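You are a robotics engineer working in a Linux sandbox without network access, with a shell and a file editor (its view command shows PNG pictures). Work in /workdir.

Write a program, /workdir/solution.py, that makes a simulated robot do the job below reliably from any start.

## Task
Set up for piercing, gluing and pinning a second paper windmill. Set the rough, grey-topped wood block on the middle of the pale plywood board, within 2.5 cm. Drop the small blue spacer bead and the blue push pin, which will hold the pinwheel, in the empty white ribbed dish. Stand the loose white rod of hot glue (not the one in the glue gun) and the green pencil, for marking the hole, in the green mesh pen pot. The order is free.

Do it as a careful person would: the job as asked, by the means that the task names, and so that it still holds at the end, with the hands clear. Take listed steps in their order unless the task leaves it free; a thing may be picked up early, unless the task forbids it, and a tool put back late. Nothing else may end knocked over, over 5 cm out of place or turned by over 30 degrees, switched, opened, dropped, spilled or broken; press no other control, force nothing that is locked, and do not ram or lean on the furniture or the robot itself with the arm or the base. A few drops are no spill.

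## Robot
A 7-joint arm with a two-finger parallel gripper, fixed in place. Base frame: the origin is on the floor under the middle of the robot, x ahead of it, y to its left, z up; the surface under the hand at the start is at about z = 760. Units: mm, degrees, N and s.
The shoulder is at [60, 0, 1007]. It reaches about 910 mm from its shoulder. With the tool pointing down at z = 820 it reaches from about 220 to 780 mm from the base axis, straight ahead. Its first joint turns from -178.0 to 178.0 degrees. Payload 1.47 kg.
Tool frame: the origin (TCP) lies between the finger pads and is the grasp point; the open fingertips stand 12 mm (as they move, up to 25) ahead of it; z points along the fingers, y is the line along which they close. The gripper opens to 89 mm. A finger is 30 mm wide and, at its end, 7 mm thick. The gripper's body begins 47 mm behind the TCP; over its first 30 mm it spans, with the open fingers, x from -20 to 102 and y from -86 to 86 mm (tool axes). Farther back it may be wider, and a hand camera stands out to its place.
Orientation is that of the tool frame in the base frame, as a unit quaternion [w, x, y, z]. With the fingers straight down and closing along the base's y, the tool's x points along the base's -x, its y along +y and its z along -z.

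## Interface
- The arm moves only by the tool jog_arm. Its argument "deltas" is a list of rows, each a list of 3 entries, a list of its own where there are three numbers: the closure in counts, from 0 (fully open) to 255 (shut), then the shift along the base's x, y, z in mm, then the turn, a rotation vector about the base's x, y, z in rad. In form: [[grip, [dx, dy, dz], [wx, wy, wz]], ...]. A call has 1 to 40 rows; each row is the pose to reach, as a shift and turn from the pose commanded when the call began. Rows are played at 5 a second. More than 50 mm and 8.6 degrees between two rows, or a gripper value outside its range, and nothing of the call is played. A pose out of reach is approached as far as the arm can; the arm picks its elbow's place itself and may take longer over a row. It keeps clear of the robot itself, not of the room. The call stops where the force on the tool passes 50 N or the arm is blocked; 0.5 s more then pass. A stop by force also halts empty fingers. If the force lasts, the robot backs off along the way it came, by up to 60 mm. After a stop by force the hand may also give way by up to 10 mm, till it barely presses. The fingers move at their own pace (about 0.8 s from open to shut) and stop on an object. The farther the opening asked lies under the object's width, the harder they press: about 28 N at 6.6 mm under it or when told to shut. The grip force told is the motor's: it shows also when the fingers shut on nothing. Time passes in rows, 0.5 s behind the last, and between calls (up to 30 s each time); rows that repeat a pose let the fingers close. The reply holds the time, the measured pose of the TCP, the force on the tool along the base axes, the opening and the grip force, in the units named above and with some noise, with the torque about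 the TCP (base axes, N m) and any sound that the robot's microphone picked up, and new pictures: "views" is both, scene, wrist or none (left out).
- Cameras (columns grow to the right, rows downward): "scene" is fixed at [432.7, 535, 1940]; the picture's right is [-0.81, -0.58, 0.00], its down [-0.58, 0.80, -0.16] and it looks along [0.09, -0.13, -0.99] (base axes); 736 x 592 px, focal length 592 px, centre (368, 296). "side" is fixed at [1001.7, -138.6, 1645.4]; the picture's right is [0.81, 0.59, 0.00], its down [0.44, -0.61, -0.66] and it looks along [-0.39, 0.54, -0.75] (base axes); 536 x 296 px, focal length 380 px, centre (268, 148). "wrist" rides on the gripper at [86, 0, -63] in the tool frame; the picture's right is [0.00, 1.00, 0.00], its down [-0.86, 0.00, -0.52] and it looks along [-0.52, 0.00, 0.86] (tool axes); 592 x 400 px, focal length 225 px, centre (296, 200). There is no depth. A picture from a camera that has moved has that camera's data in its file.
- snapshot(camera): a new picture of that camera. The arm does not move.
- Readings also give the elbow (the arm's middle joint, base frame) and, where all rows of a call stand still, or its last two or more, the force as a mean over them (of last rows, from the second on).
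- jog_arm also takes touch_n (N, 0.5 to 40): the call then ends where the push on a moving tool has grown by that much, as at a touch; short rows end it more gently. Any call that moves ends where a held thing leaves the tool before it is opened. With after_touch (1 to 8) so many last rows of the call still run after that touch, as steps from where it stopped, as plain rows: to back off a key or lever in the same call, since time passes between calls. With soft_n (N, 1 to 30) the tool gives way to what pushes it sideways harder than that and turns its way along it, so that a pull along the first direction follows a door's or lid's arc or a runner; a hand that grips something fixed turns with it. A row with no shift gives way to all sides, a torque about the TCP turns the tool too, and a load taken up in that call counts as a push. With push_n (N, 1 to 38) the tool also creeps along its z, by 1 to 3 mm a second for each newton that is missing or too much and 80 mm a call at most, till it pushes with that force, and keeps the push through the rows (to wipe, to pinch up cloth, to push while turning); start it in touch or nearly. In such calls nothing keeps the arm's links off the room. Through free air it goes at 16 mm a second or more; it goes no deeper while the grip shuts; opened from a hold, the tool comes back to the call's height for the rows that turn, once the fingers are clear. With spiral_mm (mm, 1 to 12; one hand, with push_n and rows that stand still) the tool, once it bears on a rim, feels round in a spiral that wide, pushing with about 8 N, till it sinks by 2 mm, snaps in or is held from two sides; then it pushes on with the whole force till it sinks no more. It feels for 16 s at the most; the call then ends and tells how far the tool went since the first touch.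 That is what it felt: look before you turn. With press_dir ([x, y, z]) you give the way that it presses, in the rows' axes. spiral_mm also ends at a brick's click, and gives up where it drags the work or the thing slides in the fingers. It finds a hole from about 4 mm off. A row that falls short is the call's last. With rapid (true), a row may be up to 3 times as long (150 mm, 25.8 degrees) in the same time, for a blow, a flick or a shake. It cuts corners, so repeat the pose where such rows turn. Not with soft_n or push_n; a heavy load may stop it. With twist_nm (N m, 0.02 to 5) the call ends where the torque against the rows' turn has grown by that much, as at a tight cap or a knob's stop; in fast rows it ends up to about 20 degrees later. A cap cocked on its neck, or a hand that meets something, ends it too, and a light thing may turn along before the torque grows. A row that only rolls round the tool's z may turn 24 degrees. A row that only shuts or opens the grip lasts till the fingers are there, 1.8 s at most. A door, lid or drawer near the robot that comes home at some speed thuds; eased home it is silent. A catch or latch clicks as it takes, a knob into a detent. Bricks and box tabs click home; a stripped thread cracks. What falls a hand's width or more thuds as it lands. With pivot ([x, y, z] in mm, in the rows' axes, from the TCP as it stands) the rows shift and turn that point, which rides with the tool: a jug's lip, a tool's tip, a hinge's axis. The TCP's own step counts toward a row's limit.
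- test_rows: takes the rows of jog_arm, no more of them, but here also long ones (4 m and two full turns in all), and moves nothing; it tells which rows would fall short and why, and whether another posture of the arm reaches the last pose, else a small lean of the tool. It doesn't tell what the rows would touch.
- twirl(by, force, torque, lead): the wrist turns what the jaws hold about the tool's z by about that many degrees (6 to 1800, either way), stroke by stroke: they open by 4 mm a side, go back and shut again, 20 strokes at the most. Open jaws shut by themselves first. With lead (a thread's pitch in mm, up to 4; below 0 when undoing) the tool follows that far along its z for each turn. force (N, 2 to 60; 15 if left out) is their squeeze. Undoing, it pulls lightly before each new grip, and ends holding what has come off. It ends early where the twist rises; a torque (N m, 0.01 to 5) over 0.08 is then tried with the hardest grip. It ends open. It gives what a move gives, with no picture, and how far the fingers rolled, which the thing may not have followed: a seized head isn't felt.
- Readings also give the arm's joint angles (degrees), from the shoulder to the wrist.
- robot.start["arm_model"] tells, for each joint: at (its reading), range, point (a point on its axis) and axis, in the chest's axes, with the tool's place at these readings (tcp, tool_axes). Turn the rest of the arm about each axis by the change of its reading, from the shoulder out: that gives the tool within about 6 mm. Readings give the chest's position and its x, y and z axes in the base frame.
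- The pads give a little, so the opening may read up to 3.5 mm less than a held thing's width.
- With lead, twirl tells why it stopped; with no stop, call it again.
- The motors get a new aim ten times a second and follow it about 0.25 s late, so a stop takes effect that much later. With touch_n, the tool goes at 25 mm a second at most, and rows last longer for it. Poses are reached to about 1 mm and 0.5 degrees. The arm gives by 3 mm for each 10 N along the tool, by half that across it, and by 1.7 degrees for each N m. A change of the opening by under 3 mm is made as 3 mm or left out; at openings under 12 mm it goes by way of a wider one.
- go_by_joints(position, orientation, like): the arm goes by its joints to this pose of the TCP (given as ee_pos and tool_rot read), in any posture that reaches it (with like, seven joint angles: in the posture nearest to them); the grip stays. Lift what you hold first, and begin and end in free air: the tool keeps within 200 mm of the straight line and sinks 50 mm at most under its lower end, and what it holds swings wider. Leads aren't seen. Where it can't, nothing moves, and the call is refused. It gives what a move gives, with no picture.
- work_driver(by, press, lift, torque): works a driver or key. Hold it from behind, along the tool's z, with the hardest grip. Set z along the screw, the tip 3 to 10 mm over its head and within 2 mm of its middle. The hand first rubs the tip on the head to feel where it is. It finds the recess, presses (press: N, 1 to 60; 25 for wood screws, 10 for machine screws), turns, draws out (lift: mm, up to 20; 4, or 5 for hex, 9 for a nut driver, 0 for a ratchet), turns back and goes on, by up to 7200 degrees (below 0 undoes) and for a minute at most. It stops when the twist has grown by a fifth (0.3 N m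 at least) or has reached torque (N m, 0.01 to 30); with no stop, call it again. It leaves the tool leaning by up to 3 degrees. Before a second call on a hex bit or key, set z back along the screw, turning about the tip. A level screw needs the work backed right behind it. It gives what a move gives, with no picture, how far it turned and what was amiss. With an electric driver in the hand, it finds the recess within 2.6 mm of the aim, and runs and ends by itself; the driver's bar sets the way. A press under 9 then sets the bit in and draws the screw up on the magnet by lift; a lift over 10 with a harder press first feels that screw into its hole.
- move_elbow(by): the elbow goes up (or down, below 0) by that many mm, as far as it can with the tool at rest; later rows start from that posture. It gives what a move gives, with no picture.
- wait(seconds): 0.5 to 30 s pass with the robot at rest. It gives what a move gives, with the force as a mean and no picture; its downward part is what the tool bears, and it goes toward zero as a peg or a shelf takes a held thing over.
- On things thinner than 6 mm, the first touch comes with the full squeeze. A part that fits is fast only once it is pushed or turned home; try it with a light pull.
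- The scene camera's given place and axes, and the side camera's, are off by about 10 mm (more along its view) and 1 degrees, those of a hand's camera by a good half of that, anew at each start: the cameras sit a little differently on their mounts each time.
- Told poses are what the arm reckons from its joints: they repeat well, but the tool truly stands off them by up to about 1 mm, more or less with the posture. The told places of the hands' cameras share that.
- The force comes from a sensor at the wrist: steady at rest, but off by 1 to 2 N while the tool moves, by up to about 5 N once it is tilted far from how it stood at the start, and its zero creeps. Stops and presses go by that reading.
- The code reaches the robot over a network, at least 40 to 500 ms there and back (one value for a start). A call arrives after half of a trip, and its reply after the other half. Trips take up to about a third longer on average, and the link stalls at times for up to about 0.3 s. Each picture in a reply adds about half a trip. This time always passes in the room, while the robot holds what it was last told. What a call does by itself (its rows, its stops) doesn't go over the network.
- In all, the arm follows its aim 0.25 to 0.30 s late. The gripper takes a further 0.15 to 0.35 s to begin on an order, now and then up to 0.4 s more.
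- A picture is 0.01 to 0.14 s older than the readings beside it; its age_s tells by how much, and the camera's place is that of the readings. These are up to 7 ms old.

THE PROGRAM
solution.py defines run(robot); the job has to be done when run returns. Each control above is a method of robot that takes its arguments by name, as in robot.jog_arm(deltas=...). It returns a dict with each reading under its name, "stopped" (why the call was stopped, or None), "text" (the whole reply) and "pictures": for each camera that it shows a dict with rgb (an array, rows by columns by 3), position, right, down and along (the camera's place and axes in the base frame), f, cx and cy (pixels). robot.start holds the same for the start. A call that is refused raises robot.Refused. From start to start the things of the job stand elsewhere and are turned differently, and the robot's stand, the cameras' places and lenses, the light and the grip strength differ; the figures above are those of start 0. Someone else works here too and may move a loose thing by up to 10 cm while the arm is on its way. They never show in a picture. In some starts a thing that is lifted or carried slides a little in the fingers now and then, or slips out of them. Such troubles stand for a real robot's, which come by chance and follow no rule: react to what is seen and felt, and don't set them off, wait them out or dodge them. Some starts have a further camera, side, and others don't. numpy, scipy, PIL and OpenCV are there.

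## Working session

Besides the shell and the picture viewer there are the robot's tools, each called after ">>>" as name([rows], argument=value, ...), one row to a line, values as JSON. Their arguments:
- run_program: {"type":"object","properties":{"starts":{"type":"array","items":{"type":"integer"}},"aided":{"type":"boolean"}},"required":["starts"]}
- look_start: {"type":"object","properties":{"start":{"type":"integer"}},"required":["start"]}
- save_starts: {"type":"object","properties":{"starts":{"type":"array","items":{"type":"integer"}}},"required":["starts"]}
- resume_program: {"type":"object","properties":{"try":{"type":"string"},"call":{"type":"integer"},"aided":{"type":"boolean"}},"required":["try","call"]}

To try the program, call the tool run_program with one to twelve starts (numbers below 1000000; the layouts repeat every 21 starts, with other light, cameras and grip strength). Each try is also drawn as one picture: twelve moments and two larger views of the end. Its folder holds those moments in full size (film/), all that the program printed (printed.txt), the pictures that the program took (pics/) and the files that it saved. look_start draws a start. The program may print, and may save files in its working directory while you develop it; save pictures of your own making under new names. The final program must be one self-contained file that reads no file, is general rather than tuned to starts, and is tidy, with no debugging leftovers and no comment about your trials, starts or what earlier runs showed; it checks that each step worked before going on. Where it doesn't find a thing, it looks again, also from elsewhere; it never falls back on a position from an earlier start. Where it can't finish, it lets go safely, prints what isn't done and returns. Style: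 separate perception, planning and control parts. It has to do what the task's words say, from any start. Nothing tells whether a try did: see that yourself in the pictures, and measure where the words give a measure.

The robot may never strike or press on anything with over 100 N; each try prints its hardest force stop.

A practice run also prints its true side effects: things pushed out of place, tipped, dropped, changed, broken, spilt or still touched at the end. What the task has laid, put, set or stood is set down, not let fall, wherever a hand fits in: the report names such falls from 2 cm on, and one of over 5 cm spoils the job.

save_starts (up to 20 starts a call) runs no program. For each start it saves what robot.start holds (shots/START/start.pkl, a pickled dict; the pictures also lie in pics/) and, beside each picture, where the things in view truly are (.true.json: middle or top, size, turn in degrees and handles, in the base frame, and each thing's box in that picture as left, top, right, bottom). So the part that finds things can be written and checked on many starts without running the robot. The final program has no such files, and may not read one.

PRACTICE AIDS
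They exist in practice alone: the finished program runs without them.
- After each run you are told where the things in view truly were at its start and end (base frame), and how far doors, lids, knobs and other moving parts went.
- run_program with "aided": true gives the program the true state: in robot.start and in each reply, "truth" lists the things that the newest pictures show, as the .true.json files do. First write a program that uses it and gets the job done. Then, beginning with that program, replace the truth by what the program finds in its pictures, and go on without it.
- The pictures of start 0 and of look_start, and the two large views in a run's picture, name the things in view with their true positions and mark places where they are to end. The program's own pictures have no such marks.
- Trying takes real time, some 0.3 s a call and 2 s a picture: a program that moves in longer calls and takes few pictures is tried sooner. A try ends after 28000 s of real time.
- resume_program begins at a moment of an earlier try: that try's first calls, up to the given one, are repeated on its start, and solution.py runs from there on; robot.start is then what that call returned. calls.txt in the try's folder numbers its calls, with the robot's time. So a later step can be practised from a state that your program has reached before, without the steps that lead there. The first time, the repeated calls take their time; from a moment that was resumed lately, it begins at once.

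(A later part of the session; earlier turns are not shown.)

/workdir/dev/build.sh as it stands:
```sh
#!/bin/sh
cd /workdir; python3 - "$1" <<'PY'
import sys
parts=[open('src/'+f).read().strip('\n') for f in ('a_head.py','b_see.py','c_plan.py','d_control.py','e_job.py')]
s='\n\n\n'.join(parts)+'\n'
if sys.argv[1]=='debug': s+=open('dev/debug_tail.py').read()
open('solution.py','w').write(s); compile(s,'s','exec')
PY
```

```bash
cd /workdir; cat src/c_plan.py
```

```text
# ======================================================================================
# Planning
# ======================================================================================

class Arm:
    """Kinematics of the arm, for many postures at once."""

    LEVER = 300.0  # mm that count as much as one radian
    ELBOW_MIN = np.radians(31.0)  # the elbow is straight at about 23 degrees

    def __init__(self, start):
        model, chest = start["arm_model"], np.array(start["chest position"])
        self.zero = np.radians(model["at"])
        self.points = np.array(model["point"]) + chest
        self.axes = np.array(model["axis"]) / np.linalg.norm(model["axis"], axis=1)[:, None]
        self.tcp = np.array(model["tcp"]) + chest
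        self.tool = Rotation.from_matrix(np.array(model["tool_axes"]).T).as_matrix()
        self.shoulder = self.points[0]
        self.low, self.high = (np.radians(model["range"]) + np.radians([8, -8])).T
        self.low[3] = self.ELBOW_MIN

    def bearing(self, xy):
        return np.arctan2(xy[1] - self.shoulder[1], xy[0] - self.shoulder[0])

    def forward(self, q):
        """Tool places and axes, and the joints' places and axes, for the rows of q."""
        R, t = np.tile(np.eye(3), (len(q), 1, 1)), np.zeros((len(q), 3))
        places, axes = [], []
        for point, axis, angle in zip(self.points, self.axes, (q - self.zero).T):
            places.append(R @ point + t)
            axes.append(R @ axis)
            R = R @ Rotation.from_rotvec(np.outer(angle, axis)).as_matrix()
            t = places[-1] - R @ point
        return R @ self.tcp + t, R @ self.tool, np.stack(places, 1), np.stack(axes, 1)

    def inverse(self, p, R, q, rounds=45):
        """Postures near q, with the elbow up, for the poses; and which of them get there."""
        for _ in range(rounds):
            at, turned, places, axes = self.forward(q)
            miss = np.hstack([p - at, self.LEVER * Rotation.from_matrix(
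                R @ turned.transpose(0, 2, 1)).as_rotvec()])
            J = np.concatenate([np.cross(axes, at[:, None] - places), self.LEVER * axes], 2)
            back = J @ np.linalg.inv(J.transpose(0, 2, 1) @ J + 60.0 * np.eye(6))
            pull = -0.15 * q * np.eye(7)[2]
            step = pull + np.einsum("nij,nj->ni", back, miss - np.einsum("nij,ni->nj", J, pull))
            step *= np.minimum(1.0, 0.3 / (np.abs(step).max(1, keepdims=True) + 1e-9))
            q = np.clip(q + step, self.low, self.high)
        return q, np.linalg.norm(miss, axis=1) < 1.0

    def strain(self, q):
        """A cost that grows near the joints' ends and in awkward postures."""
        room = np.degrees(np.minimum(q - self.low, self.high - q))
        angle = np.degrees(q)
        return ((np.clip(1 - room / 25, 0, 1) ** 2).sum(1) * 2 + np.abs(angle[:, 2]) / 60
                + np.clip(10 - angle[:, 5], 0, None) / 60 + np.abs(angle[:, 4]) / 300
                + np.abs(angle[:, 6]) / 500)

    def solve(self, poses):
        """Gives each pose its easiest posture; returns the strains, infinite if out of reach."""
        p, R = np.array([x.p for x in poses]), np.array([x.R for x in poses])
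        least = np.full(len(poses), np.inf)
        for roll in (0.0, -1.2, 1.2):
            q = np.tile([0.0, 0.4, 0.0, 1.6, roll, 0.9, 0.0], (len(poses), 1))
            q[:, 0] = self.bearing((p - 200 * R[:, :, 2]).T)
            off = self.forward(q)[1].transpose(0, 2, 1) @ R
            q[:, 6] = np.arctan2(off[:, 1, 0] - off[:, 0, 1], off[:, 0, 0] + off[:, 1, 1])
            q, reached = self.inverse(p, R, np.clip(q, self.low, self.high))
            strain = np.where(reached, self.strain(q), np.inf)
            for k in np.flatnonzero(strain < least):
                least[k], poses[k].q = strain[k], q[k]
        return least

    def follow(self, poses, seeds):
        """As solve, but in postures next to the seeds."""
        q, reached = self.inverse(np.array([x.p for x in poses]), np.array([x.R for x in poses]),
                                  np.array(seeds), 25)
        for pose, angles in zip(poses, q):
            pose.q = angles
        return np.where(reached, self.strain(q), np.inf)


BODY = np.vstack([box_points(*box, 12.0) for box in (
    ((-20, 20), (-52, 52), (-77, -47)),
    ((-38, 38), (-54, 54), (-150, -77)),
    ((68, 103), (-18, 18), (-92, -46)),  # the camera
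    ((38, 75), (-6, 6), (-125, -85)),  # its bracket
    ((-82, -30), (-23, 23), (-125, -68)))])  # the box opposite
WRIST_RADIUS = 56.0


@lru_cache(maxsize=32)
def hand_points(gap):
    boxes = finger_boxes(gap)
    return np.vstack([BODY] + [box_points(*box, 4.5 if box[2][1] > -5 else 9.0) for box in boxes])


def outside_distance(*excess):
    """Signed distance from a shape, given by how far a point exceeds each of its bounds."""
    excess = np.array(excess)
    return np.linalg.norm(np.maximum(excess, 0), axis=0) + np.minimum(excess.max(0), 0)


def segment_distance(points, a, b):
    along = np.clip((points - a) @ (b - a) / ((b - a) @ (b - a)), 0, 1)
    return np.linalg.norm(points - a - along[..., None] * (b - a), axis=-1)


def thing_distance(thing, points):
    length, width, _ = SIZE[thing.name]
    offset, above = points[:, :2] - thing.xy, points[:, 2] - thing.top
    if thing.name in HOLLOW:
        inner, floor = HOLLOW[thing.name]
        radius = np.hypot(*offset.T)
        wall = outside_distance(np.maximum(radius - width / 2, inner - radius), above)
        return np.minimum(wall, outside_distance(radius - width / 2, points[:, 2] - thing.base - floor))
    along, across = np.abs(offset @ turn_about_z(thing.yaw)[:2, :2]).T
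    return outside_distance(along - length / 2, across - width / 2, above)


class Room:
    """What the hand has to stay clear of, but for the things named in ignore."""

    FAR = 60.0

    def __init__(self, world, ignore=()):
        self.things = [t for name, t in world.things.items() if name not in ignore]
        self.standing = [ends for name, ends in world.standing.items() if name not in ignore]
        self.table = world.table

    def distance(self, points):
        least = np.minimum(self.table.distance(points), self.FAR + WRIST_RADIUS)
        middle = points[:, :2].mean(0)
        spread = np.linalg.norm(points[:, :2] - middle, axis=1).max()
        for thing in self.things:
            if np.linalg.norm(thing.xy - middle) < spread + SIZE[thing.name][0] / 2 + self.FAR:
                least = np.minimum(least, thing_distance(thing, points))
        for foot, head in self.standing:
            least = np.minimum(least, segment_distance(points, foot, head) - 4.0)
        return least

    def clearance(self, poses, shape):
        """The least room between a shape (tool frame) at the poses and anything on the table."""
        points = np.vstack([pose.to_base(shape) for pose in poses])
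        ceiling = max([TABLE_Z + 60] + [t.top for t in self.things] + [h[2] for _, h in self.standing])
        points = points[points[:, 2] < ceiling + self.FAR]
        return min(self.distance(points).min(), self.FAR) if len(points) else self.FAR

    def wrist_clearance(self, arm, q):
        """The same for the arm's last links, which also have to miss the table."""
        p, R, places, _ = arm.forward(np.array(q))
        balls = np.vstack([places[:, 5], places[:, 6], p - 190 * R[:, :, 2],
                           0.75 * places[:, 5] + 0.25 * places[:, 3]])
        return np.minimum(self.distance(balls), balls[:, 2] - TABLE_Z).min() - WRIST_RADIUS


def crowding(clearance, wanted):
    """A cost that is nil from the wanted clearance on, and prohibitive at none."""
    return np.inf if clearance < 1.0 else 8.0 * max(0.0, 1 - clearance / wanted) ** 2


@dataclass
class Move:
    """A straight way in from a hover pose to the pose where the fingers shut or open."""
    pose: Pose
    hover: Pose
    gap: float
    cost: float
    tilt: float = 0.0
    load: np.ndarray = field(default_factory=lambda: np.zeros((0, 3)))  # the thing, in tool axes

    def following(self, before, after):
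        """The same move, for a thing that has shifted and turned a little."""
        turn = np.eye(3) if after.name in (*HOLLOW, *TRINKETS) else turn_about_z(wrap(after.yaw - before.yaw, np.pi))
        pose, hover = (Pose(turn @ (x.p - before.middle) + after.middle, turn @ x.R, x.q)
                       for x in (self.pose, self.hover))
        return replace(self, pose=pose, hover=hover)

    def part_way(self, share):
        return self.pose.shifted((self.hover.p - self.pose.p) * share)

    def sweep(self):
        return [self.part_way(share) for share in (0, 0.1, 0.25, 0.5, 0.75, 1)]


def table_grasp(point, azimuth, tilt, pad_x, gap, cost, height=0.0):
    """The fingertips' lowest corner at height, their edge at pad_x right over the point."""
    R = tool_axes(azimuth, tilt)
    p = np.append(point, 0.0) - R @ [pad_x, 0.0, tip_reach(gap)]
    p[2] = TABLE_Z + height + PAD_HALF_WIDTH * abs(np.sin(tilt)) + tip_reach(gap) * np.cos(tilt)
    back = UP - R[:, 2]
    hover = Pose(p + 95.0 * back / np.linalg.norm(back), R)
    return Move(Pose(p, R), hover, gap, cost, tilt)


def trinket_grasps(thing):
    """Across the pin's head; any way round on the bead. Upright wherever the arm allows."""
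    for turn, (tilt, pad_x, cost), gap in product(
            range(0, 360, 15),
            ((0, 0, 0), (0, -7, 0.8), (0, 7, 0.8), (10, -7, 1), (20, -9, 2), (32, -11, 3.5), (0, -12, 5), (0, 12, 5)),
            (30.0, 21.0)):
        askew = abs(np.sin(np.radians(turn))) * ramp(thing.slender, 1.3, 1.6)
        move = table_grasp(thing.xy, thing.yaw + np.radians(turn), np.radians(tilt), pad_x, gap,
                           cost + 6 * askew + (30 - gap) / 9, thing.base - TABLE_Z)
        move.load = move.pose.to_tool([thing.middle])
        yield move


def stick_grasps(thing):
    """Best near the upper end to be, with the fingers leaning toward the foot to be."""
    spots = {"rod": ((85, 0), (78, 1.5), (50, 3), (15, 3)),
             "pencil": ((122, 0), (135, 0.4), (150, 1.2), (110, 1), (86, 3), (50, 3), (22, 3.5))}
    half = SIZE[thing.name][0] / 2
    for flip, tilt, (from_foot, cost), (gap, skew) in product(
            (0, np.pi), (30, 22, 38, 14, 0), spots[thing.name], ((26.0, 0), (18.0, 0), (36.0, 28), (36.0, -28))):
        point = thing.xy + heading(thing.yaw + flip)[:2] * (half - from_foot)
        azimuth = thing.yaw + flip + np.radians(skew)
        move = table_grasp(point, azimuth, np.radians(tilt), -PAD_HALF_WIDTH if tilt else 0.0, gap,
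                           cost + abs(tilt - 30) / 10 + abs(26 - gap) / 8 + abs(skew) / 5, thing.base - TABLE_Z)
        spine = np.outer(np.linspace(from_foot, from_foot - 2 * half, 30), heading(azimuth))
        move.load = move.pose.to_tool(np.append(point, thing.middle[2]) + spine)
        yield move


def block_grasps(thing):
    """Across its width, near its middle; leaning or askew only where nothing else reaches."""
    length, width, height = SIZE["block"]
    outline = box_points((-length / 2, length / 2), (-width / 2, width / 2), (-height / 2, height / 2), 12)
    manners = [(76.0, 0, 0), (60.0, 0, 0)] + [(gap, sense * lean, way * skew) for sense in (1, -1) for gap, lean, skew, way in (
        (80.0, 14, 0, 0), (88.0, 0, 24, sense), (88.0, 12, 16, 1), (88.0, 12, 16, -1))]
    for flip, tilt, shift, (gap, lean, skew) in product(
            (0, np.pi), (0, 10, 20, 30, 38, -10), (0, -15, 15, -30), manners):
        azimuth = thing.yaw + flip + np.radians(skew)
        upright = tool_axes(azimuth, np.radians(tilt))
        R = Rotation.from_rotvec(heading(azimuth) * np.radians(lean)).as_matrix() @ upright
        grip = heading(azimuth) * shift + UP * 14.0 - upright[:, 2] * 6.0
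        p = thing.middle + grip + (heading(thing.yaw + flip) - heading(azimuth)) * shift
        back = UP - R[:, 2]
        cost = abs(tilt) / 10 + abs(shift) / 12 + abs(76 - gap) / 14 + abs(lean) / 2 + abs(skew) / 2.5
        yield Move(Pose(p, R), Pose(p + 105.0 * back / np.linalg.norm(back), R), gap, cost, np.radians(tilt),
                   (outline @ turn_about_z(azimuth).T - grip) @ upright)


def grasps(thing):
    if thing.name in TRINKETS:
        return list(trinket_grasps(thing))
    return list(stick_grasps(thing) if thing.name in STICKS else block_grasps(thing))


def dish_releases(dish, grasp, world):
    """The fingertips a little over the dish's floor, beside what already lies there."""
    floor = dish.base + HOLLOW["dish"][1]
    for turn, tilt, height, aside in product(range(0, 360, 20), (0, 10, 20, 30), (9, 16, 25), (9, -9, 0)):
        R = tool_axes(np.radians(turn), np.radians(tilt))
        tips = np.append(dish.xy, floor + height) + heading(np.radians(turn)) * aside
        p = tips - R @ [grasp.load[0, 0], 0, tip_reach(12.0)]
        apart = min([np.linalg.norm(tips[:2] - spot.xy) for spot in world.in_dish], default=9.0 + abs(aside))
        swing = np.linalg.norm(turn_between(grasp.pose.R, R))
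        yield Move(Pose(p, R), Pose(p + UP * (52.0 - height), R), 18.0,
                   tilt / 12 + (height - 9) / 8 + 0.5 * swing + max(18.0 - apart, 0) / 5, np.radians(tilt), grasp.load)


def board_releases(board, grasp, world):
    """The block level on the board's middle, and along it where the arm allows."""
    for turn in range(0, 360, 15):
        R = tool_axes(board.yaw + np.radians(turn), grasp.tilt)
        block = grasp.load @ R.T
        p = np.append(board.xy, board.top) - np.append(block[:, :2].mean(0), block[:, 2].min())
        swing = np.linalg.norm(turn_between(grasp.pose.R, R))
        yield Move(Pose(p, R), Pose(p + UP * 35.0, R), 68.0,
                   0.8 * abs(np.sin(np.radians(turn))) + 0.1 * swing, grasp.tilt, grasp.load)


def pot_releases(pot, grasp, world):
    """The stick's foot on the pot's floor, its head leaning to the wall beyond the fingers.

    A short stick stays put when it is steep. A long one would slide to the far wall, so it is
    set there at once, and so that it passes the stick that already stands in the pot."""
    inner, floor = HOLLOW["pot"]
    foot, head = grasp.load[0], grasp.load[-1]
    slant = np.arctan2((foot - head)[2], (foot - head)[0])
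    depth = SIZE["pot"][2] - floor
    long = np.linalg.norm(head - foot) > 1.3 * depth
    backs, heights = ((-26, -18, -9), (0,)) if long else ((-9, 0, -20), (0, 7, 14))
    sides = (0, -7, 7, -12, 12) if world.standing else (0,)
    for turn, back, out, side, height in product(range(0, 360, 20), backs, (25, 20, 13), sides, heights):
        way = heading(np.radians(turn))
        tilt = np.pi / 2 - slant - np.arctan2(out - back, depth)
        R = tool_axes(np.radians(turn) + np.pi, -tilt)
        p = np.append(pot.xy, pot.base + floor + height) + way * back + np.cross(UP, way) * side - R @ foot
        if np.hypot(max(out, -back), side) > inner - 8 or p[2] < pot.top - 10:
            continue
        cost = (25 - out) / 10 + abs(back - backs[0]) / 10 + abs(side) / 15 + height / 4 + np.degrees(tilt) / 40
        passing = Pose(p, R).to_base(grasp.load)[:, None] + np.outer(np.arange(0, depth, 6), UP)
        for ends in world.standing.values():
            cost += max(0.0, 13.0 - segment_distance(passing, *ends).min()) / 2
        yield Move(Pose(p, R), Pose(p + UP * (SIZE["pot"][2] + 18.0 - height), R), 15.0, cost, tilt, grasp.load)


RELEASES = {"dish": dish_releases, "board": board_releases, "pot": pot_releases}


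class Planner:
    def __init__(self, arm, world):
        self.arm, self.world = arm, world

    def reachable(self, moves):
        """Those of the moves that the arm can make, with its strain in their costs; best first."""
        strain = self.arm.solve([m.pose for m in moves])
        moves = [replace(m, cost=m.cost + s) for m, s in zip(moves, strain) if s < np.inf]
        strain = self.arm.follow([m.hover for m in moves], [m.pose.q for m in moves]) if moves else []
        moves = [replace(m, cost=m.cost + s / 2) for m, s in zip(moves, strain) if s < np.inf]
        return sorted(moves, key=lambda m: m.cost)

    def tightness(self, move, room, wanted, carried):
        """The cost of how near a move comes to other things."""
        sweep = move.sweep()
        cost = crowding(room.clearance(sweep, hand_points(move.gap)), wanted)
        cost += crowding(room.wrist_clearance(self.arm, [move.pose.q, move.hover.q]), 25.0)
        if carried and cost < np.inf:
            cost += crowding(room.clearance([pose.shifted(UP * 12.0) for pose in sweep], move.load) + 2.0, 12.0) / 2
        return cost

    def rank(self, moves, room, wanted, keep, carried=False):
        """The cheapest of the moves that the arm reaches and that stay clear, best first."""
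        moves, ranked, bound = sorted(moves, key=lambda m: m.cost), [], np.inf
        for batch in (moves[k:k + 200] for k in range(0, len(moves), 200)):
            for move in self.reachable(batch) if batch[0].cost < bound else ():
                cost = move.cost + self.tightness(move, room, wanted, carried) if move.cost < bound else np.inf
                if cost < bound:
                    ranked = sorted(ranked + [replace(move, cost=cost)], key=lambda m: m.cost)[:keep]
                    bound = ranked[-1].cost if len(ranked) == keep else np.inf
        return ranked

    @staticmethod
    def bias(moves, near, avoid):
        """Favours the moves that are like the one near, and shuns those like the ones to avoid."""
        for move in moves:
            if near:
                move.cost += 1.5 * np.linalg.norm(turn_between(near.pose.R, move.pose.R))
            move.cost += 2.0 * sum(np.linalg.norm(turn_between(m.pose.R, move.pose.R)) < 0.5 for m in avoid)
        return moves

    def release(self, name, grasp, near=None, avoid=()):
        """The best way to let go of a held thing at its goal, or None."""
        goal = self.world.things[GOAL[name]]
        moves = self.bias(list(RELEASES[goal.name](goal, grasp, self.world)), near, avoid)
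        return next(iter(self.rank(moves, Room(self.world, [name]), 7.0, 1, carried=True)), None)

    def grasp(self, name, near=None, avoid=()):
        """The best grasp from which the thing can also be delivered, or None."""
        moves = self.bias(grasps(self.world.things[name]), near, avoid)
        best, delivery = None, {}
        for move in self.rank(moves, Room(self.world, [name]), 12.0, 60 if name == "block" else 6):
            if best and move.cost + min(delivery.values()) - 1.0 > best.cost:
                break
            kind = 0 if name in TRINKETS else (round(move.tilt, 2), *np.round(move.load.mean(0) / 10))
            if kind not in delivery:
                release = self.release(name, move)
                delivery[kind] = release.cost if release else np.inf
            if move.cost + delivery[kind] < (best.cost if best else np.inf):
                best = replace(move, cost=move.cost + delivery[kind])
        return best

    def within_reach(self, poses, seeds):
        """Draws the poses toward the shoulder as far as the arm needs."""
        for _ in range(12):
            short = np.isinf(self.arm.follow(poses, seeds))
            if not short.any():
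                return True
            for pose in (pose for pose, out in zip(poses, short) if out):
                pose.p = pose.p - 18.0 * heading(self.arm.bearing(pose.p))
        return False

    def above(self, pose, height):
        """The pose raised, in the posture next to its own."""
        raised = pose.shifted(UP * height)
        self.arm.follow([raised], [pose.q])
        return raised

    def route(self, start, goal, gap, load=()):
        """Short hops from start to goal, as low as what stands on the table allows."""
        room = Room(self.world)
        shape = np.vstack([hand_points(gap), np.reshape(load, (-1, 3))])
        margin = min(18.0, room.clearance([start, goal], shape) - 4.0)
        floor = min(pose.to_base(shape)[:, 2].min() for pose in (start, goal)) - 12.0
        hops = int(np.ceil(max(np.abs(goal.q - start.q).max() / 0.75,
                               np.linalg.norm(goal.p - start.p) / 220.0, 1)))
        for rise in (0, 25, 50, 80, 110, 150, 200, 260):
            shares = np.linspace(0, 1, hops + 1)[slice(None) if rise else slice(1, -1)]
            seeds = start.q + np.outer(shares, goal.q - start.q)
            level = min(start.p[2], goal.p[2]) + rise
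            path = [Pose(start.p + s * (goal.p - start.p), R)
                    for s, R in zip(shares, self.arm.forward(seeds)[1] if len(seeds) else ())]
            for pose in path:
                pose.p[2] = max(pose.p[2], level)
            if path and not self.within_reach(path, seeds):
                continue
            path = [start] + path + [goal]
            q = np.vstack([np.linspace(a.q, b.q, 9) for a, b in zip(path, path[1:])])
            passed = [Pose(p, R) for p, R in zip(*self.arm.forward(q)[:2])]
            if (min(pose.to_base(shape)[:, 2].min() for pose in passed) > min(floor, TABLE_Z + 40)
                    and room.clearance(passed, shape) > margin and room.wrist_clearance(self.arm, q) > 0):
                return [b for a, b in zip(path, path[1:]) if b is goal or np.abs(b.q - a.q).max() > 0.02]
        raise Trouble("no clear way there")

    def outlook(self, xy, height, azimuth=None):
        """A pose from which the camera looks down on a point from about that height."""
        bearing = self.arm.bearing(xy)
        poses, costs = [], []
        for turn, pitch, nearer in product((0, -0.5, 0.5, -1.2, 1.2), (0, 0.2, -0.2, -0.4), (0, 50, 110)):
            R = tool_axes((bearing if azimuth is None else azimuth) + turn, CAMERA_PITCH + pitch)
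            camera = np.append(xy, TABLE_Z + height) - heading(bearing) * nearer
            poses.append(Pose(camera - R @ CAMERA_PLACE, R))
            costs.append(abs(turn) + 3 * abs(pitch) + nearer / 40)
        costs = np.array(costs) + self.arm.solve(poses)
        room, shape = Room(self.world), hand_points(FULL_GAP)
        for k in np.argsort(costs):
            if costs[k] < np.inf and room.clearance([poses[k]], shape) > 20:
                return poses[k]
        raise Trouble("no place to look from")
```

```bash
cd /workdir; cat src/d_control.py src/e_job.py; cat dev/debug_tail.py; cat dev/showlog.py dev/lib.py
```

```text
# ======================================================================================
# Control
# ======================================================================================

class Hand:
    """Moves the tool and keeps track of what it was told and what it feels."""

    def __init__(self, robot):
        self.robot = robot
        self.reading = robot.start
        self.aim = self.pose
        self.closure = 0
        self.holding = None  # the opening at which the fingers closed on a thing

    @property
    def pose(self):
        w, x, y, z = self.reading["tool_rot"]
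        return Pose(np.array(self.reading["ee_pos"], float), Rotation.from_quat([x, y, z, w]).as_matrix(),
                    np.radians(self.reading["joint angles"]))

    @property
    def gap(self):
        return self.reading["finger_gap"]

    def note(self, reading, goal):
        """Takes a reply in; tells whether the tool got to its goal."""
        self.reading = reading
        pose = self.pose
        arrived = (not reading["stopped"] and np.linalg.norm(pose.p - goal.p) < 3.0
                   and np.linalg.norm(turn_between(pose.R, goal.R)) < 0.03)
        self.aim = goal if arrived else pose
        return arrived

    def check_load(self):
        if self.holding is None:
            return
        if self.reading["stopped"]:
            self.note(self.robot.wait(seconds=0.5), self.aim)
        if self.gap < 0.4 * self.holding:
            self.holding = None
            raise Trouble("it slipped out of the fingers")

    def jog(self, goal, step, **options):
        """A straight move in rows of that length; tells whether it got there."""
        shift, turn = goal.p - self.aim.p, turn_between(self.aim.R, goal.R)
        if np.linalg.norm(shift) < 0.2 and np.linalg.norm(turn) < 0.002:
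            return True
        count = int(np.clip(np.ceil(max(np.linalg.norm(shift) / step, np.linalg.norm(turn) / 0.12)), 1, 40))
        rows = [[self.closure, (shift * s).tolist(), (turn * s).tolist()]
                for s in np.arange(1, count + 1) / count]
        arrived = self.note(self.robot.jog_arm(deltas=rows, **options), goal)
        self.check_load()
        return arrived

    def line(self, goal, step=25.0):
        if not self.jog(goal, step) and np.linalg.norm(self.pose.p - goal.p) > 6.0:
            raise Trouble("the arm did not get there")

    def feel(self, goal, step, force=3.0):
        """Moves toward the goal until something is touched; tells whether it was."""
        self.jog(goal, step, touch_n=force)
        return np.linalg.norm(self.aim.p - goal.p) > 0.3

    def advance(self, goal):
        """A careful move near things, where nothing should be touched."""
        if self.feel(goal, 5.0, 4.0) and np.linalg.norm(self.pose.p - goal.p) > 3.0:
            raise Trouble("the hand met something")

    def retreat(self, back, up):
        """Draws the fingers out along themselves, then rises."""
        self.jog(self.aim.shifted(-self.aim.R[:, 2] * back), 10.0)
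        self.jog(self.aim.shifted(UP * up), 25.0)

    def hop(self, goal):
        """A short move by the joints, which also sets the arm's posture."""
        x, y, z, w = Rotation.from_matrix(goal.R).as_quat()
        try:
            reading = self.robot.go_by_joints(position=goal.p.tolist(), orientation=[w, x, y, z],
                                              like=np.degrees(goal.q).tolist())
        except self.robot.Refused:
            return self.line(goal)
        arrived = self.note(reading, goal)
        self.check_load()
        if not arrived and np.linalg.norm(self.pose.p - goal.p) > 8.0:
            raise Trouble("the arm was stopped on its way")

    def set_gap(self, gap):
        closure = int(round(255 * (1 - np.clip(gap / FULL_GAP, 0, 1))))
        self.holding = None
        if closure != self.closure:
            self.closure = closure
            self.note(self.robot.jog_arm(deltas=[[closure, [0, 0, 0], [0, 0, 0]]] * 2), self.aim)

    def grip(self, least, most):
        """Shuts the fingers on something of a width in that range."""
        self.set_gap(0.0)
        if not least < self.gap < most:
            raise Trouble(f"the fingers missed it and closed to {self.gap:.0f} mm")
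        self.holding = self.gap

    def picture(self):
        return self.robot.snapshot(camera="wrist")["pictures"]["wrist"]


# ======================================================================================
# The job
# ======================================================================================

class Job:
    ATTEMPTS = 6  # for each thing
    SHIFT = 7.0  # a plan is only corrected if its target is found this near, else made anew
    SWEEPS = ((450.0, 470.0), (620.0, 380.0), (400.0, 330.0))  # the camera's distance and height
    LOOK_HEIGHT = {"dish": 230.0, "board": 300.0, "pot": 330.0}

    def __init__(self, robot):
        self.hand, self.arm = Hand(robot), Arm(robot.start)
        self.world = World(self.arm.shoulder, Table([View(robot.start["pictures"]["scene"])]))
        self.planner = Planner(self.arm, self.world)
        self.sector = self.world.sector()
        self.mount = None  # the hand camera's error
        self.stale = True  # whether things may lie elsewhere than the world has them
        self.grasp = None  # the move by which the held thing was taken
        self.attempts = dict.fromkeys(GOAL, 0)

    # ---- looking ----

    def look(self, load=()):
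        view = View(self.hand.picture(), self.hand.pose, self.hand.gap)
        if self.mount is not None:
            view.remount(self.mount)
            view.hide_hand(load)
        return view

    def travel(self, goal, load=()):
        for pose in self.planner.route(self.hand.pose, goal, self.hand.gap, load):
            self.hand.hop(pose)

    def sweep(self, distance, height):
        """Pictures from above along the table, starting at the nearer end."""
        first, last = self.sector
        count = max(3, round((last - first) / 0.55))
        bearings = first + (last - first) * (np.arange(count) + 0.5) / count
        if abs(wrap(self.arm.bearing(self.hand.pose.p) - last)) < abs(wrap(self.arm.bearing(self.hand.pose.p) - first)):
            bearings = bearings[::-1]
        views = []
        for bearing in bearings:
            self.travel(self.planner.outlook(self.arm.shoulder[:2] + heading(bearing)[:2] * distance, height))
            views.append(self.look())
        return views

    def calibrate(self, views):
        """Finds the camera's error from pictures of the open fingers and one of the shut."""
        self.hand.set_gap(0.0)
        shut = self.look()
        self.hand.set_gap(FULL_GAP)
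        self.mount = mount_error(views + [shut])
        for view in views:
            view.hide_hand()

    def survey(self, wanted):
        """Looks the table over, from more places until the wanted things are found."""
        self.hand.set_gap(FULL_GAP)
        views = []
        for distance, height in self.SWEEPS:
            views += self.sweep(distance, height)
            if self.mount is None:
                self.calibrate(views)
            self.world.survey(views)
            self.stale = False
            if all(name in self.world.things for name in wanted):
                return

    def inspect(self, goal):
        """Looks at a goal from above and updates what is done there."""
        self.travel(self.planner.outlook(self.world.find(goal).xy, self.LOOK_HEIGHT[goal]))
        self.hand.set_gap(FULL_GAP)
        self.world.inspect(self.look(), goal)

    # ---- steps ----

    def hover(self, plan, target, load=()):
        """Goes to the start of a move, and plans anew until its target is seen where expected."""
        move = None
        for _ in range(3):
            before, move = self.world.find(target), plan(move)
            if move is None:
                raise Trouble(f"no way to get at the {target}")
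            if not len(load):
                self.hand.set_gap(move.gap)
            self.travel(move.hover, load)
            if target == "board":  # hidden by the block now, and felt later
                return move
            after = self.world.refresh(self.look(load), target)
            if np.linalg.norm(after.xy - before.xy) < self.SHIFT:
                return move.following(before, after)
        raise Trouble(f"the {target} does not keep its place")

    def close_in(self, name, move):
        """Brings the fingers to just over a thing, and aims them again from there."""
        share = 0.38 if name == "block" else 0.17
        self.hand.line(move.hover, 10.0)
        self.hand.advance(move.part_way(share))
        before, after = self.world.find(name), self.world.refresh(self.look(), name)
        if np.linalg.norm(after.xy - before.xy) > self.SHIFT:
            raise Trouble(f"the {name} has moved")
        move = move.following(before, after)
        self.hand.advance(move.part_way(share))
        return move

    def pick(self, name, failed):
        """Takes a thing up; flat ones with the fingertips just off the table."""
        hand = self.hand
        move = self.close_in(name, self.hover(lambda near: self.planner.grasp(name, near, failed), name))
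        failed.append(move)
        if name == "block":
            hand.advance(move.pose)
        else:
            hand.advance(move.pose.shifted(UP * 4.0))
            touched = hand.feel(move.pose.shifted(-UP * 2.0), 1.0)
            hand.line(Pose(hand.aim.p + UP * 0.4, move.pose.R) if touched else move.pose)
        hand.grip(*GRIP[name])
        failed.pop()
        self.grasp = replace(move, pose=Pose(hand.aim.p, hand.aim.R, hand.pose.q))
        del self.world.things[name]
        hand.line(hand.aim.shifted(UP * (42.0 if name == "block" else 25.0)), 8.0)

    def lower(self, name, move):
        """Feels the held thing down into its place; tells whether it got there."""
        hand = self.hand
        hand.line(move.hover, 10.0)
        if name in TRINKETS:
            return not hand.feel(move.pose, 5.0, 3.0)
        early, late = (8.0, 5.0) if name == "block" else (14.0, 8.0)
        if hand.feel(move.pose.shifted(UP * early), 5.0, 3.0):
            return False
        touched = hand.feel(move.pose.shifted(-UP * late), 1.0, 2.0)
        if name == "block" and not touched:
            raise Trouble("the board is not under the block")
        return True

    def place(self, name):
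        hand, grasp, failed = self.hand, self.grasp, []
        for _ in range(3):
            move = self.hover(lambda near: self.planner.release(name, grasp, near, failed), GOAL[name], grasp.load)
            if self.lower(name, move):
                break
            hand.line(move.hover, 10.0)
            failed.append(move)
        else:
            raise Trouble(f"something is in the way of the {name}")
        hand.set_gap(max(move.gap, hand.gap + 7.0))
        self.world.expect(name, hand.pose.to_base(grasp.load), hand.pose.R[:, 0])
        hand.retreat(45.0, 70.0 if name == "pencil" else 30.0)

    def put_back(self):
        """Sets the held thing down where it was taken from."""
        hand, grasp = self.hand, self.grasp
        hand.line(hand.aim.shifted(UP * 25.0), 10.0)
        self.travel(self.planner.above(grasp.pose, 42.0), grasp.load)
        if not hand.feel(grasp.pose.shifted(UP * 10.0), 4.0):
            hand.feel(grasp.pose.shifted(-UP * 3.0), 1.0)

    def let_go(self):
        """Frees the hand and brings it clear, whatever state a step has left it in."""
        hand = self.hand
        try:
            if hand.holding:
                self.put_back()
        except Trouble:
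            if hand.holding:
                hand.holding = None
                hand.feel(hand.aim.shifted(UP * (TABLE_Z - hand.aim.p[2])), 8.0)
        if hand.closure == 255:
            hand.set_gap(max(hand.gap, 8.0) + 10.0)
        hand.retreat(30.0, max(0.0, TABLE_Z + 170.0 - hand.pose.p[2]))
        self.stale = True

    def attempt(self, name, failed):
        """One go at bringing a thing to its goal."""
        goal, world = GOAL[name], self.world
        if self.stale or name not in world.things or goal not in world.things:
            self.survey([goal] if name in world.standing else [name, goal])
        if name == "block" and world.level(world.find(name).xy) > TABLE_Z or name not in world.things:
            self.inspect(goal)
            if name in world.done:
                return
        self.pick(name, failed)
        self.place(name)
        self.inspect(goal)
        if name not in world.done:
            raise Trouble(f"it is not seen at its place ({goal})")

    def settle(self, name):
        """Tries again where a step fails, as long as attempts are left."""
        failed = []
        while name not in self.world.done and self.attempts[name] < self.ATTEMPTS:
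            self.attempts[name] += 1
            try:
                self.attempt(name, failed)
            except Trouble as trouble:
                print(f"{name}: {trouble}")
                self.let_go()

    def review(self):
        """Checks that what was done still holds."""
        for goal in self.LOOK_HEIGHT:
            try:
                if any(GOAL[name] == goal for name in self.world.done):
                    self.inspect(goal)
            except Trouble as trouble:
                print(f"{goal}: {trouble}")
                self.let_go()

    def run(self):
        """Returns the things that are not at their goals."""
        while True:
            for name in GOAL:
                self.settle(name)
            self.review()
            left = [name for name in GOAL if name not in self.world.done]
            if all(self.attempts[name] >= self.ATTEMPTS for name in left):
                return left
            self.stale = True


def run(robot):
    left = Job(robot).run()
    for name in left:
        print(f"Not done: the {name} was not seen at its place ({GOAL[name]}).")
    if not left:
        print("Done: block on the board, bead and pin in the dish, rod and pencil in the pot.")


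# ---- debug wrapper (development only) ----
import pickle, time, sys, traceback, builtins
_NAMES={'rough wood block':'block','plywood base board':'board','paint dish':'dish','pen pot':'pot','hot glue refill':'rod','pencil':'pencil','spacer bead':'bead','push pin':'pin'}
_plain_run = run
def run(robot):
    F=open('dbg.txt','w',buffering=1); log=[]; S=dict(job=None,truth={},held=None)
    def dbg(*a): F.write('%6.1f '%S['job'].hand.reading['clock']+' '.join(map(str,a))+'\n')
    def pr(*a): builtins.print(*a); dbg('PRINT',*a)
    globals()['print']=pr
    def r1(x): return np.round(x,1).tolist()
    def picture(self):
        r=robot.snapshot(camera='wrist'); tag=' '.join(f.name for f in traceback.extract_stack()[:-2] if f.name in('sweep','calibrate','inspect','pick','place','hover','review'))+' '+str(S.get('name'))
        log.append(dict(tag=tag,cam='wrist',pic=r['pictures']['wrist'],reading={k:v for k,v in self.reading.items() if k not in('pictures','truth')},truth=r.get('truth',[]),mount=S['job'].mount,world=pickle.dumps({k:{n:(vars(t) if hasattr(t,'xy') else t) for n,t in getattr(S['job'].world,k).items()} for k in('things','standing')})))
        for t in r.get('truth',[]):
            n=_NAMES.get(t['name'])
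            if not n or np.hypot(t['centre'][0]-60,t['centre'][1])>900: continue
            old=S['truth'].get(n)
            if old and n!=S['held'] and np.linalg.norm(np.array(t['centre'])-old['centre'])>3: dbg('  MOVED',n,old['centre'],t['centre'],'tilt',t.get('tilt'))
            S['truth'][n]=t
            if n==S['held'] and self.holding: dbg('  inhand',n,r1(self.pose.to_tool(t['centre'])-S['job'].grasp.load.mean(0)),'tilt',t.get('tilt'),'gap',self.gap)
        return r['pictures']['wrist']
    Hand.picture=picture
    def wrap_(cls,fn,after):
        old=getattr(cls,fn)
        def new(self,*a,**k):
            t=time.process_time(); r=old(self,*a,**k); after(self,a,r,time.process_time()-t); return r
        setattr(cls,fn,new)
    def err(n,t):
        T=S['truth'].get(n); return f"{n}:{t.score:.2f}/{t.seen:.1f}"+(f"/{np.linalg.norm(t.xy-T['centre'][:2]):.0f}" if T else '')
    def mv(m): return None if m is None else f"{r1(m.pose.p)} az {np.degrees(np.arctan2(m.pose.R[1,0],m.pose.R[0,0])):.0f} tilt {np.degrees(m.tilt):.0f} gap {m.gap} cost {m.cost:.1f}"
    wrap_(World,'survey',lambda w,a,r,t:dbg('survey#%d'%(len(log)-1),len(a[0]),*[err(n,x) for n,x in w.things.items()],'%.0fs'%t))
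    wrap_(World,'refresh',lambda w,a,r,t:dbg('  refresh#%d'%(len(log)-1),err(a[1],r)))
    def insp(w,a,r,t):
        dbg('inspect#%d'%(len(log)-1),a[1],sorted(w.done),[(round(s.area),round(float(s.slender),1)) for s in w.in_dish] if a[1]=='dish' else '',
            [(n,r1((f+h)/2-S['truth'][n]['centre']) if n in S['truth'] else '', round(np.degrees(np.arccos((h-f)[2]/np.linalg.norm(h-f)))),S['truth'].get(n,{}).get('tilt')) for n,(f,h) in w.standing.items()] if a[1]=='pot' else '',
            r1(np.array(S['truth']['block']['centre'])-S['truth']['board']['centre']) if a[1]=='board' and 'block' in S['truth'] else '')
        S['held']=None
    wrap_(World,'inspect',insp)
    wrap_(Planner,'grasp',lambda p,a,r,t:(S.update(name=a[0]),dbg('GRASP',a[0],mv(r),'%.1fs'%t)))
    wrap_(Job,'hover',lambda j,a,r,t:dbg('  hover',a[1],mv(r)))
    wrap_(Job,'pick',lambda j,a,r,t:(S.update(held=a[0]),dbg('  picked gap',j.hand.gap,'z',r1(j.grasp.pose.p[2]))))
    wrap_(Job,'lower',lambda j,a,r,t:dbg('  lowered',r,r1(j.hand.pose.p-a[1].pose.p),j.hand.reading['ft_force'],'gap',j.hand.gap))
    wrap_(Job,'let_go',lambda j,a,r,t:S.update(held=None))
    wrap_(Hand,'note',lambda h,a,r,t:dbg('  STOP',a[0]['stopped'][:70],r1(h.pose.p)) if a[0]['stopped'] and 'touch' not in a[0]['stopped'] else None)
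    init=Job.__init__
    def new_init(self,robot): init(self,robot); S['job']=self
    Job.__init__=new_init
    try: _plain_run(robot)
    except Exception: pr(traceback.format_exc())
    pickle.dump(log,open('log.pkl','wb'))
import pickle,sys,re,cv2,numpy as np
sys.path.insert(0,'dev'); from mont import mont
L=pickle.load(open(sys.argv[1]+'/log.pkl','rb')); ims=[]
for k,e in enumerate(L):
    if re.search(sys.argv[2],f"#{k} {e['tag']} {e['cam']}"):
        i=e['pic']['rgb'][...,::-1].copy(); cv2.putText(i,f"{k} {e['tag']}",(3,18),0,0.7,(0,255,255),2); ims.append(i)
cv2.imwrite('view/a.png',mont(ims,int(sys.argv[3]),float(sys.argv[4])))
import pickle,glob,sys,time,types
src=''.join(open('/workdir/src/'+f).read() for f in ('a_head.py','b_see.py','c_plan.py'))
exec(compile(src,'all','exec'))
NAMES={'rough wood block':'block','plywood base board':'board','paint dish':'dish','pen pot':'pot','hot glue refill':'rod','pencil':'pencil','spacer bead':'bead','push pin':'pin'}
def rpose(r):
    w,x,y,z=r['tool_rot']; return Pose(np.array(r['ee_pos'],float),Rotation.from_quat([x,y,z,w]).as_matrix())
def truths(e):
    T={}
    for t in e['truth']:
        n=NAMES.get(t['name'])
        if not n or np.hypot(t['centre'][0]-60,t['centre'][1])>900: continue
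        base=t['foot_top_z'][0]; flat=t['foot_top_z'][1]-base<SIZE[n][2]+6
        if flat and base<771: T[n]=Thing(n,np.array(t['centre'][:2]),np.radians(t['yaw']+(90 if n in('rod','pin') else 0)),760. if base<763 else base)
    return T
def rawview(e):
    return View(e['pic'],rpose(e['reading']),e['reading']['finger_gap'])
def mkview(e,err=None):
    v=rawview(e)
    if err is not None: v.remount(err)
    if e['cam']=='wrist': v.hide_hand()
    return v
def shot(s):
    import json
    st=pickle.load(open(f'/workdir/shots/{s}/start.pkl','rb')); out={}
    for cam in st['pictures']:
        j=json.load(open(glob.glob(f'/workdir/shots/{s}/pics/*{cam}.true.json')[0])); j=j if isinstance(j,list) else j.get('things',j)
        out[cam]=dict(tag='start',cam=cam,pic=st['pictures'][cam],reading=st,truth=j)
    return out
```

```bash
cd /workdir; dev/build.sh debug; tail -3 solution.py; ls runs | tail -20
```

```text
    try: _plain_run(robot)
    except Exception: pr(traceback.format_exc())
    pickle.dump(log,open('log.pkl','wb'))
007_start3
007_start5
007_start6
007_start8
007_start9
008_start1
008_start10
008_start11
008_start12
008_start4
008_start7
009_start14
009_start15
009_start17
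009_start18
009_start19
009_start20
009_start22
009_start24
010_start19
```

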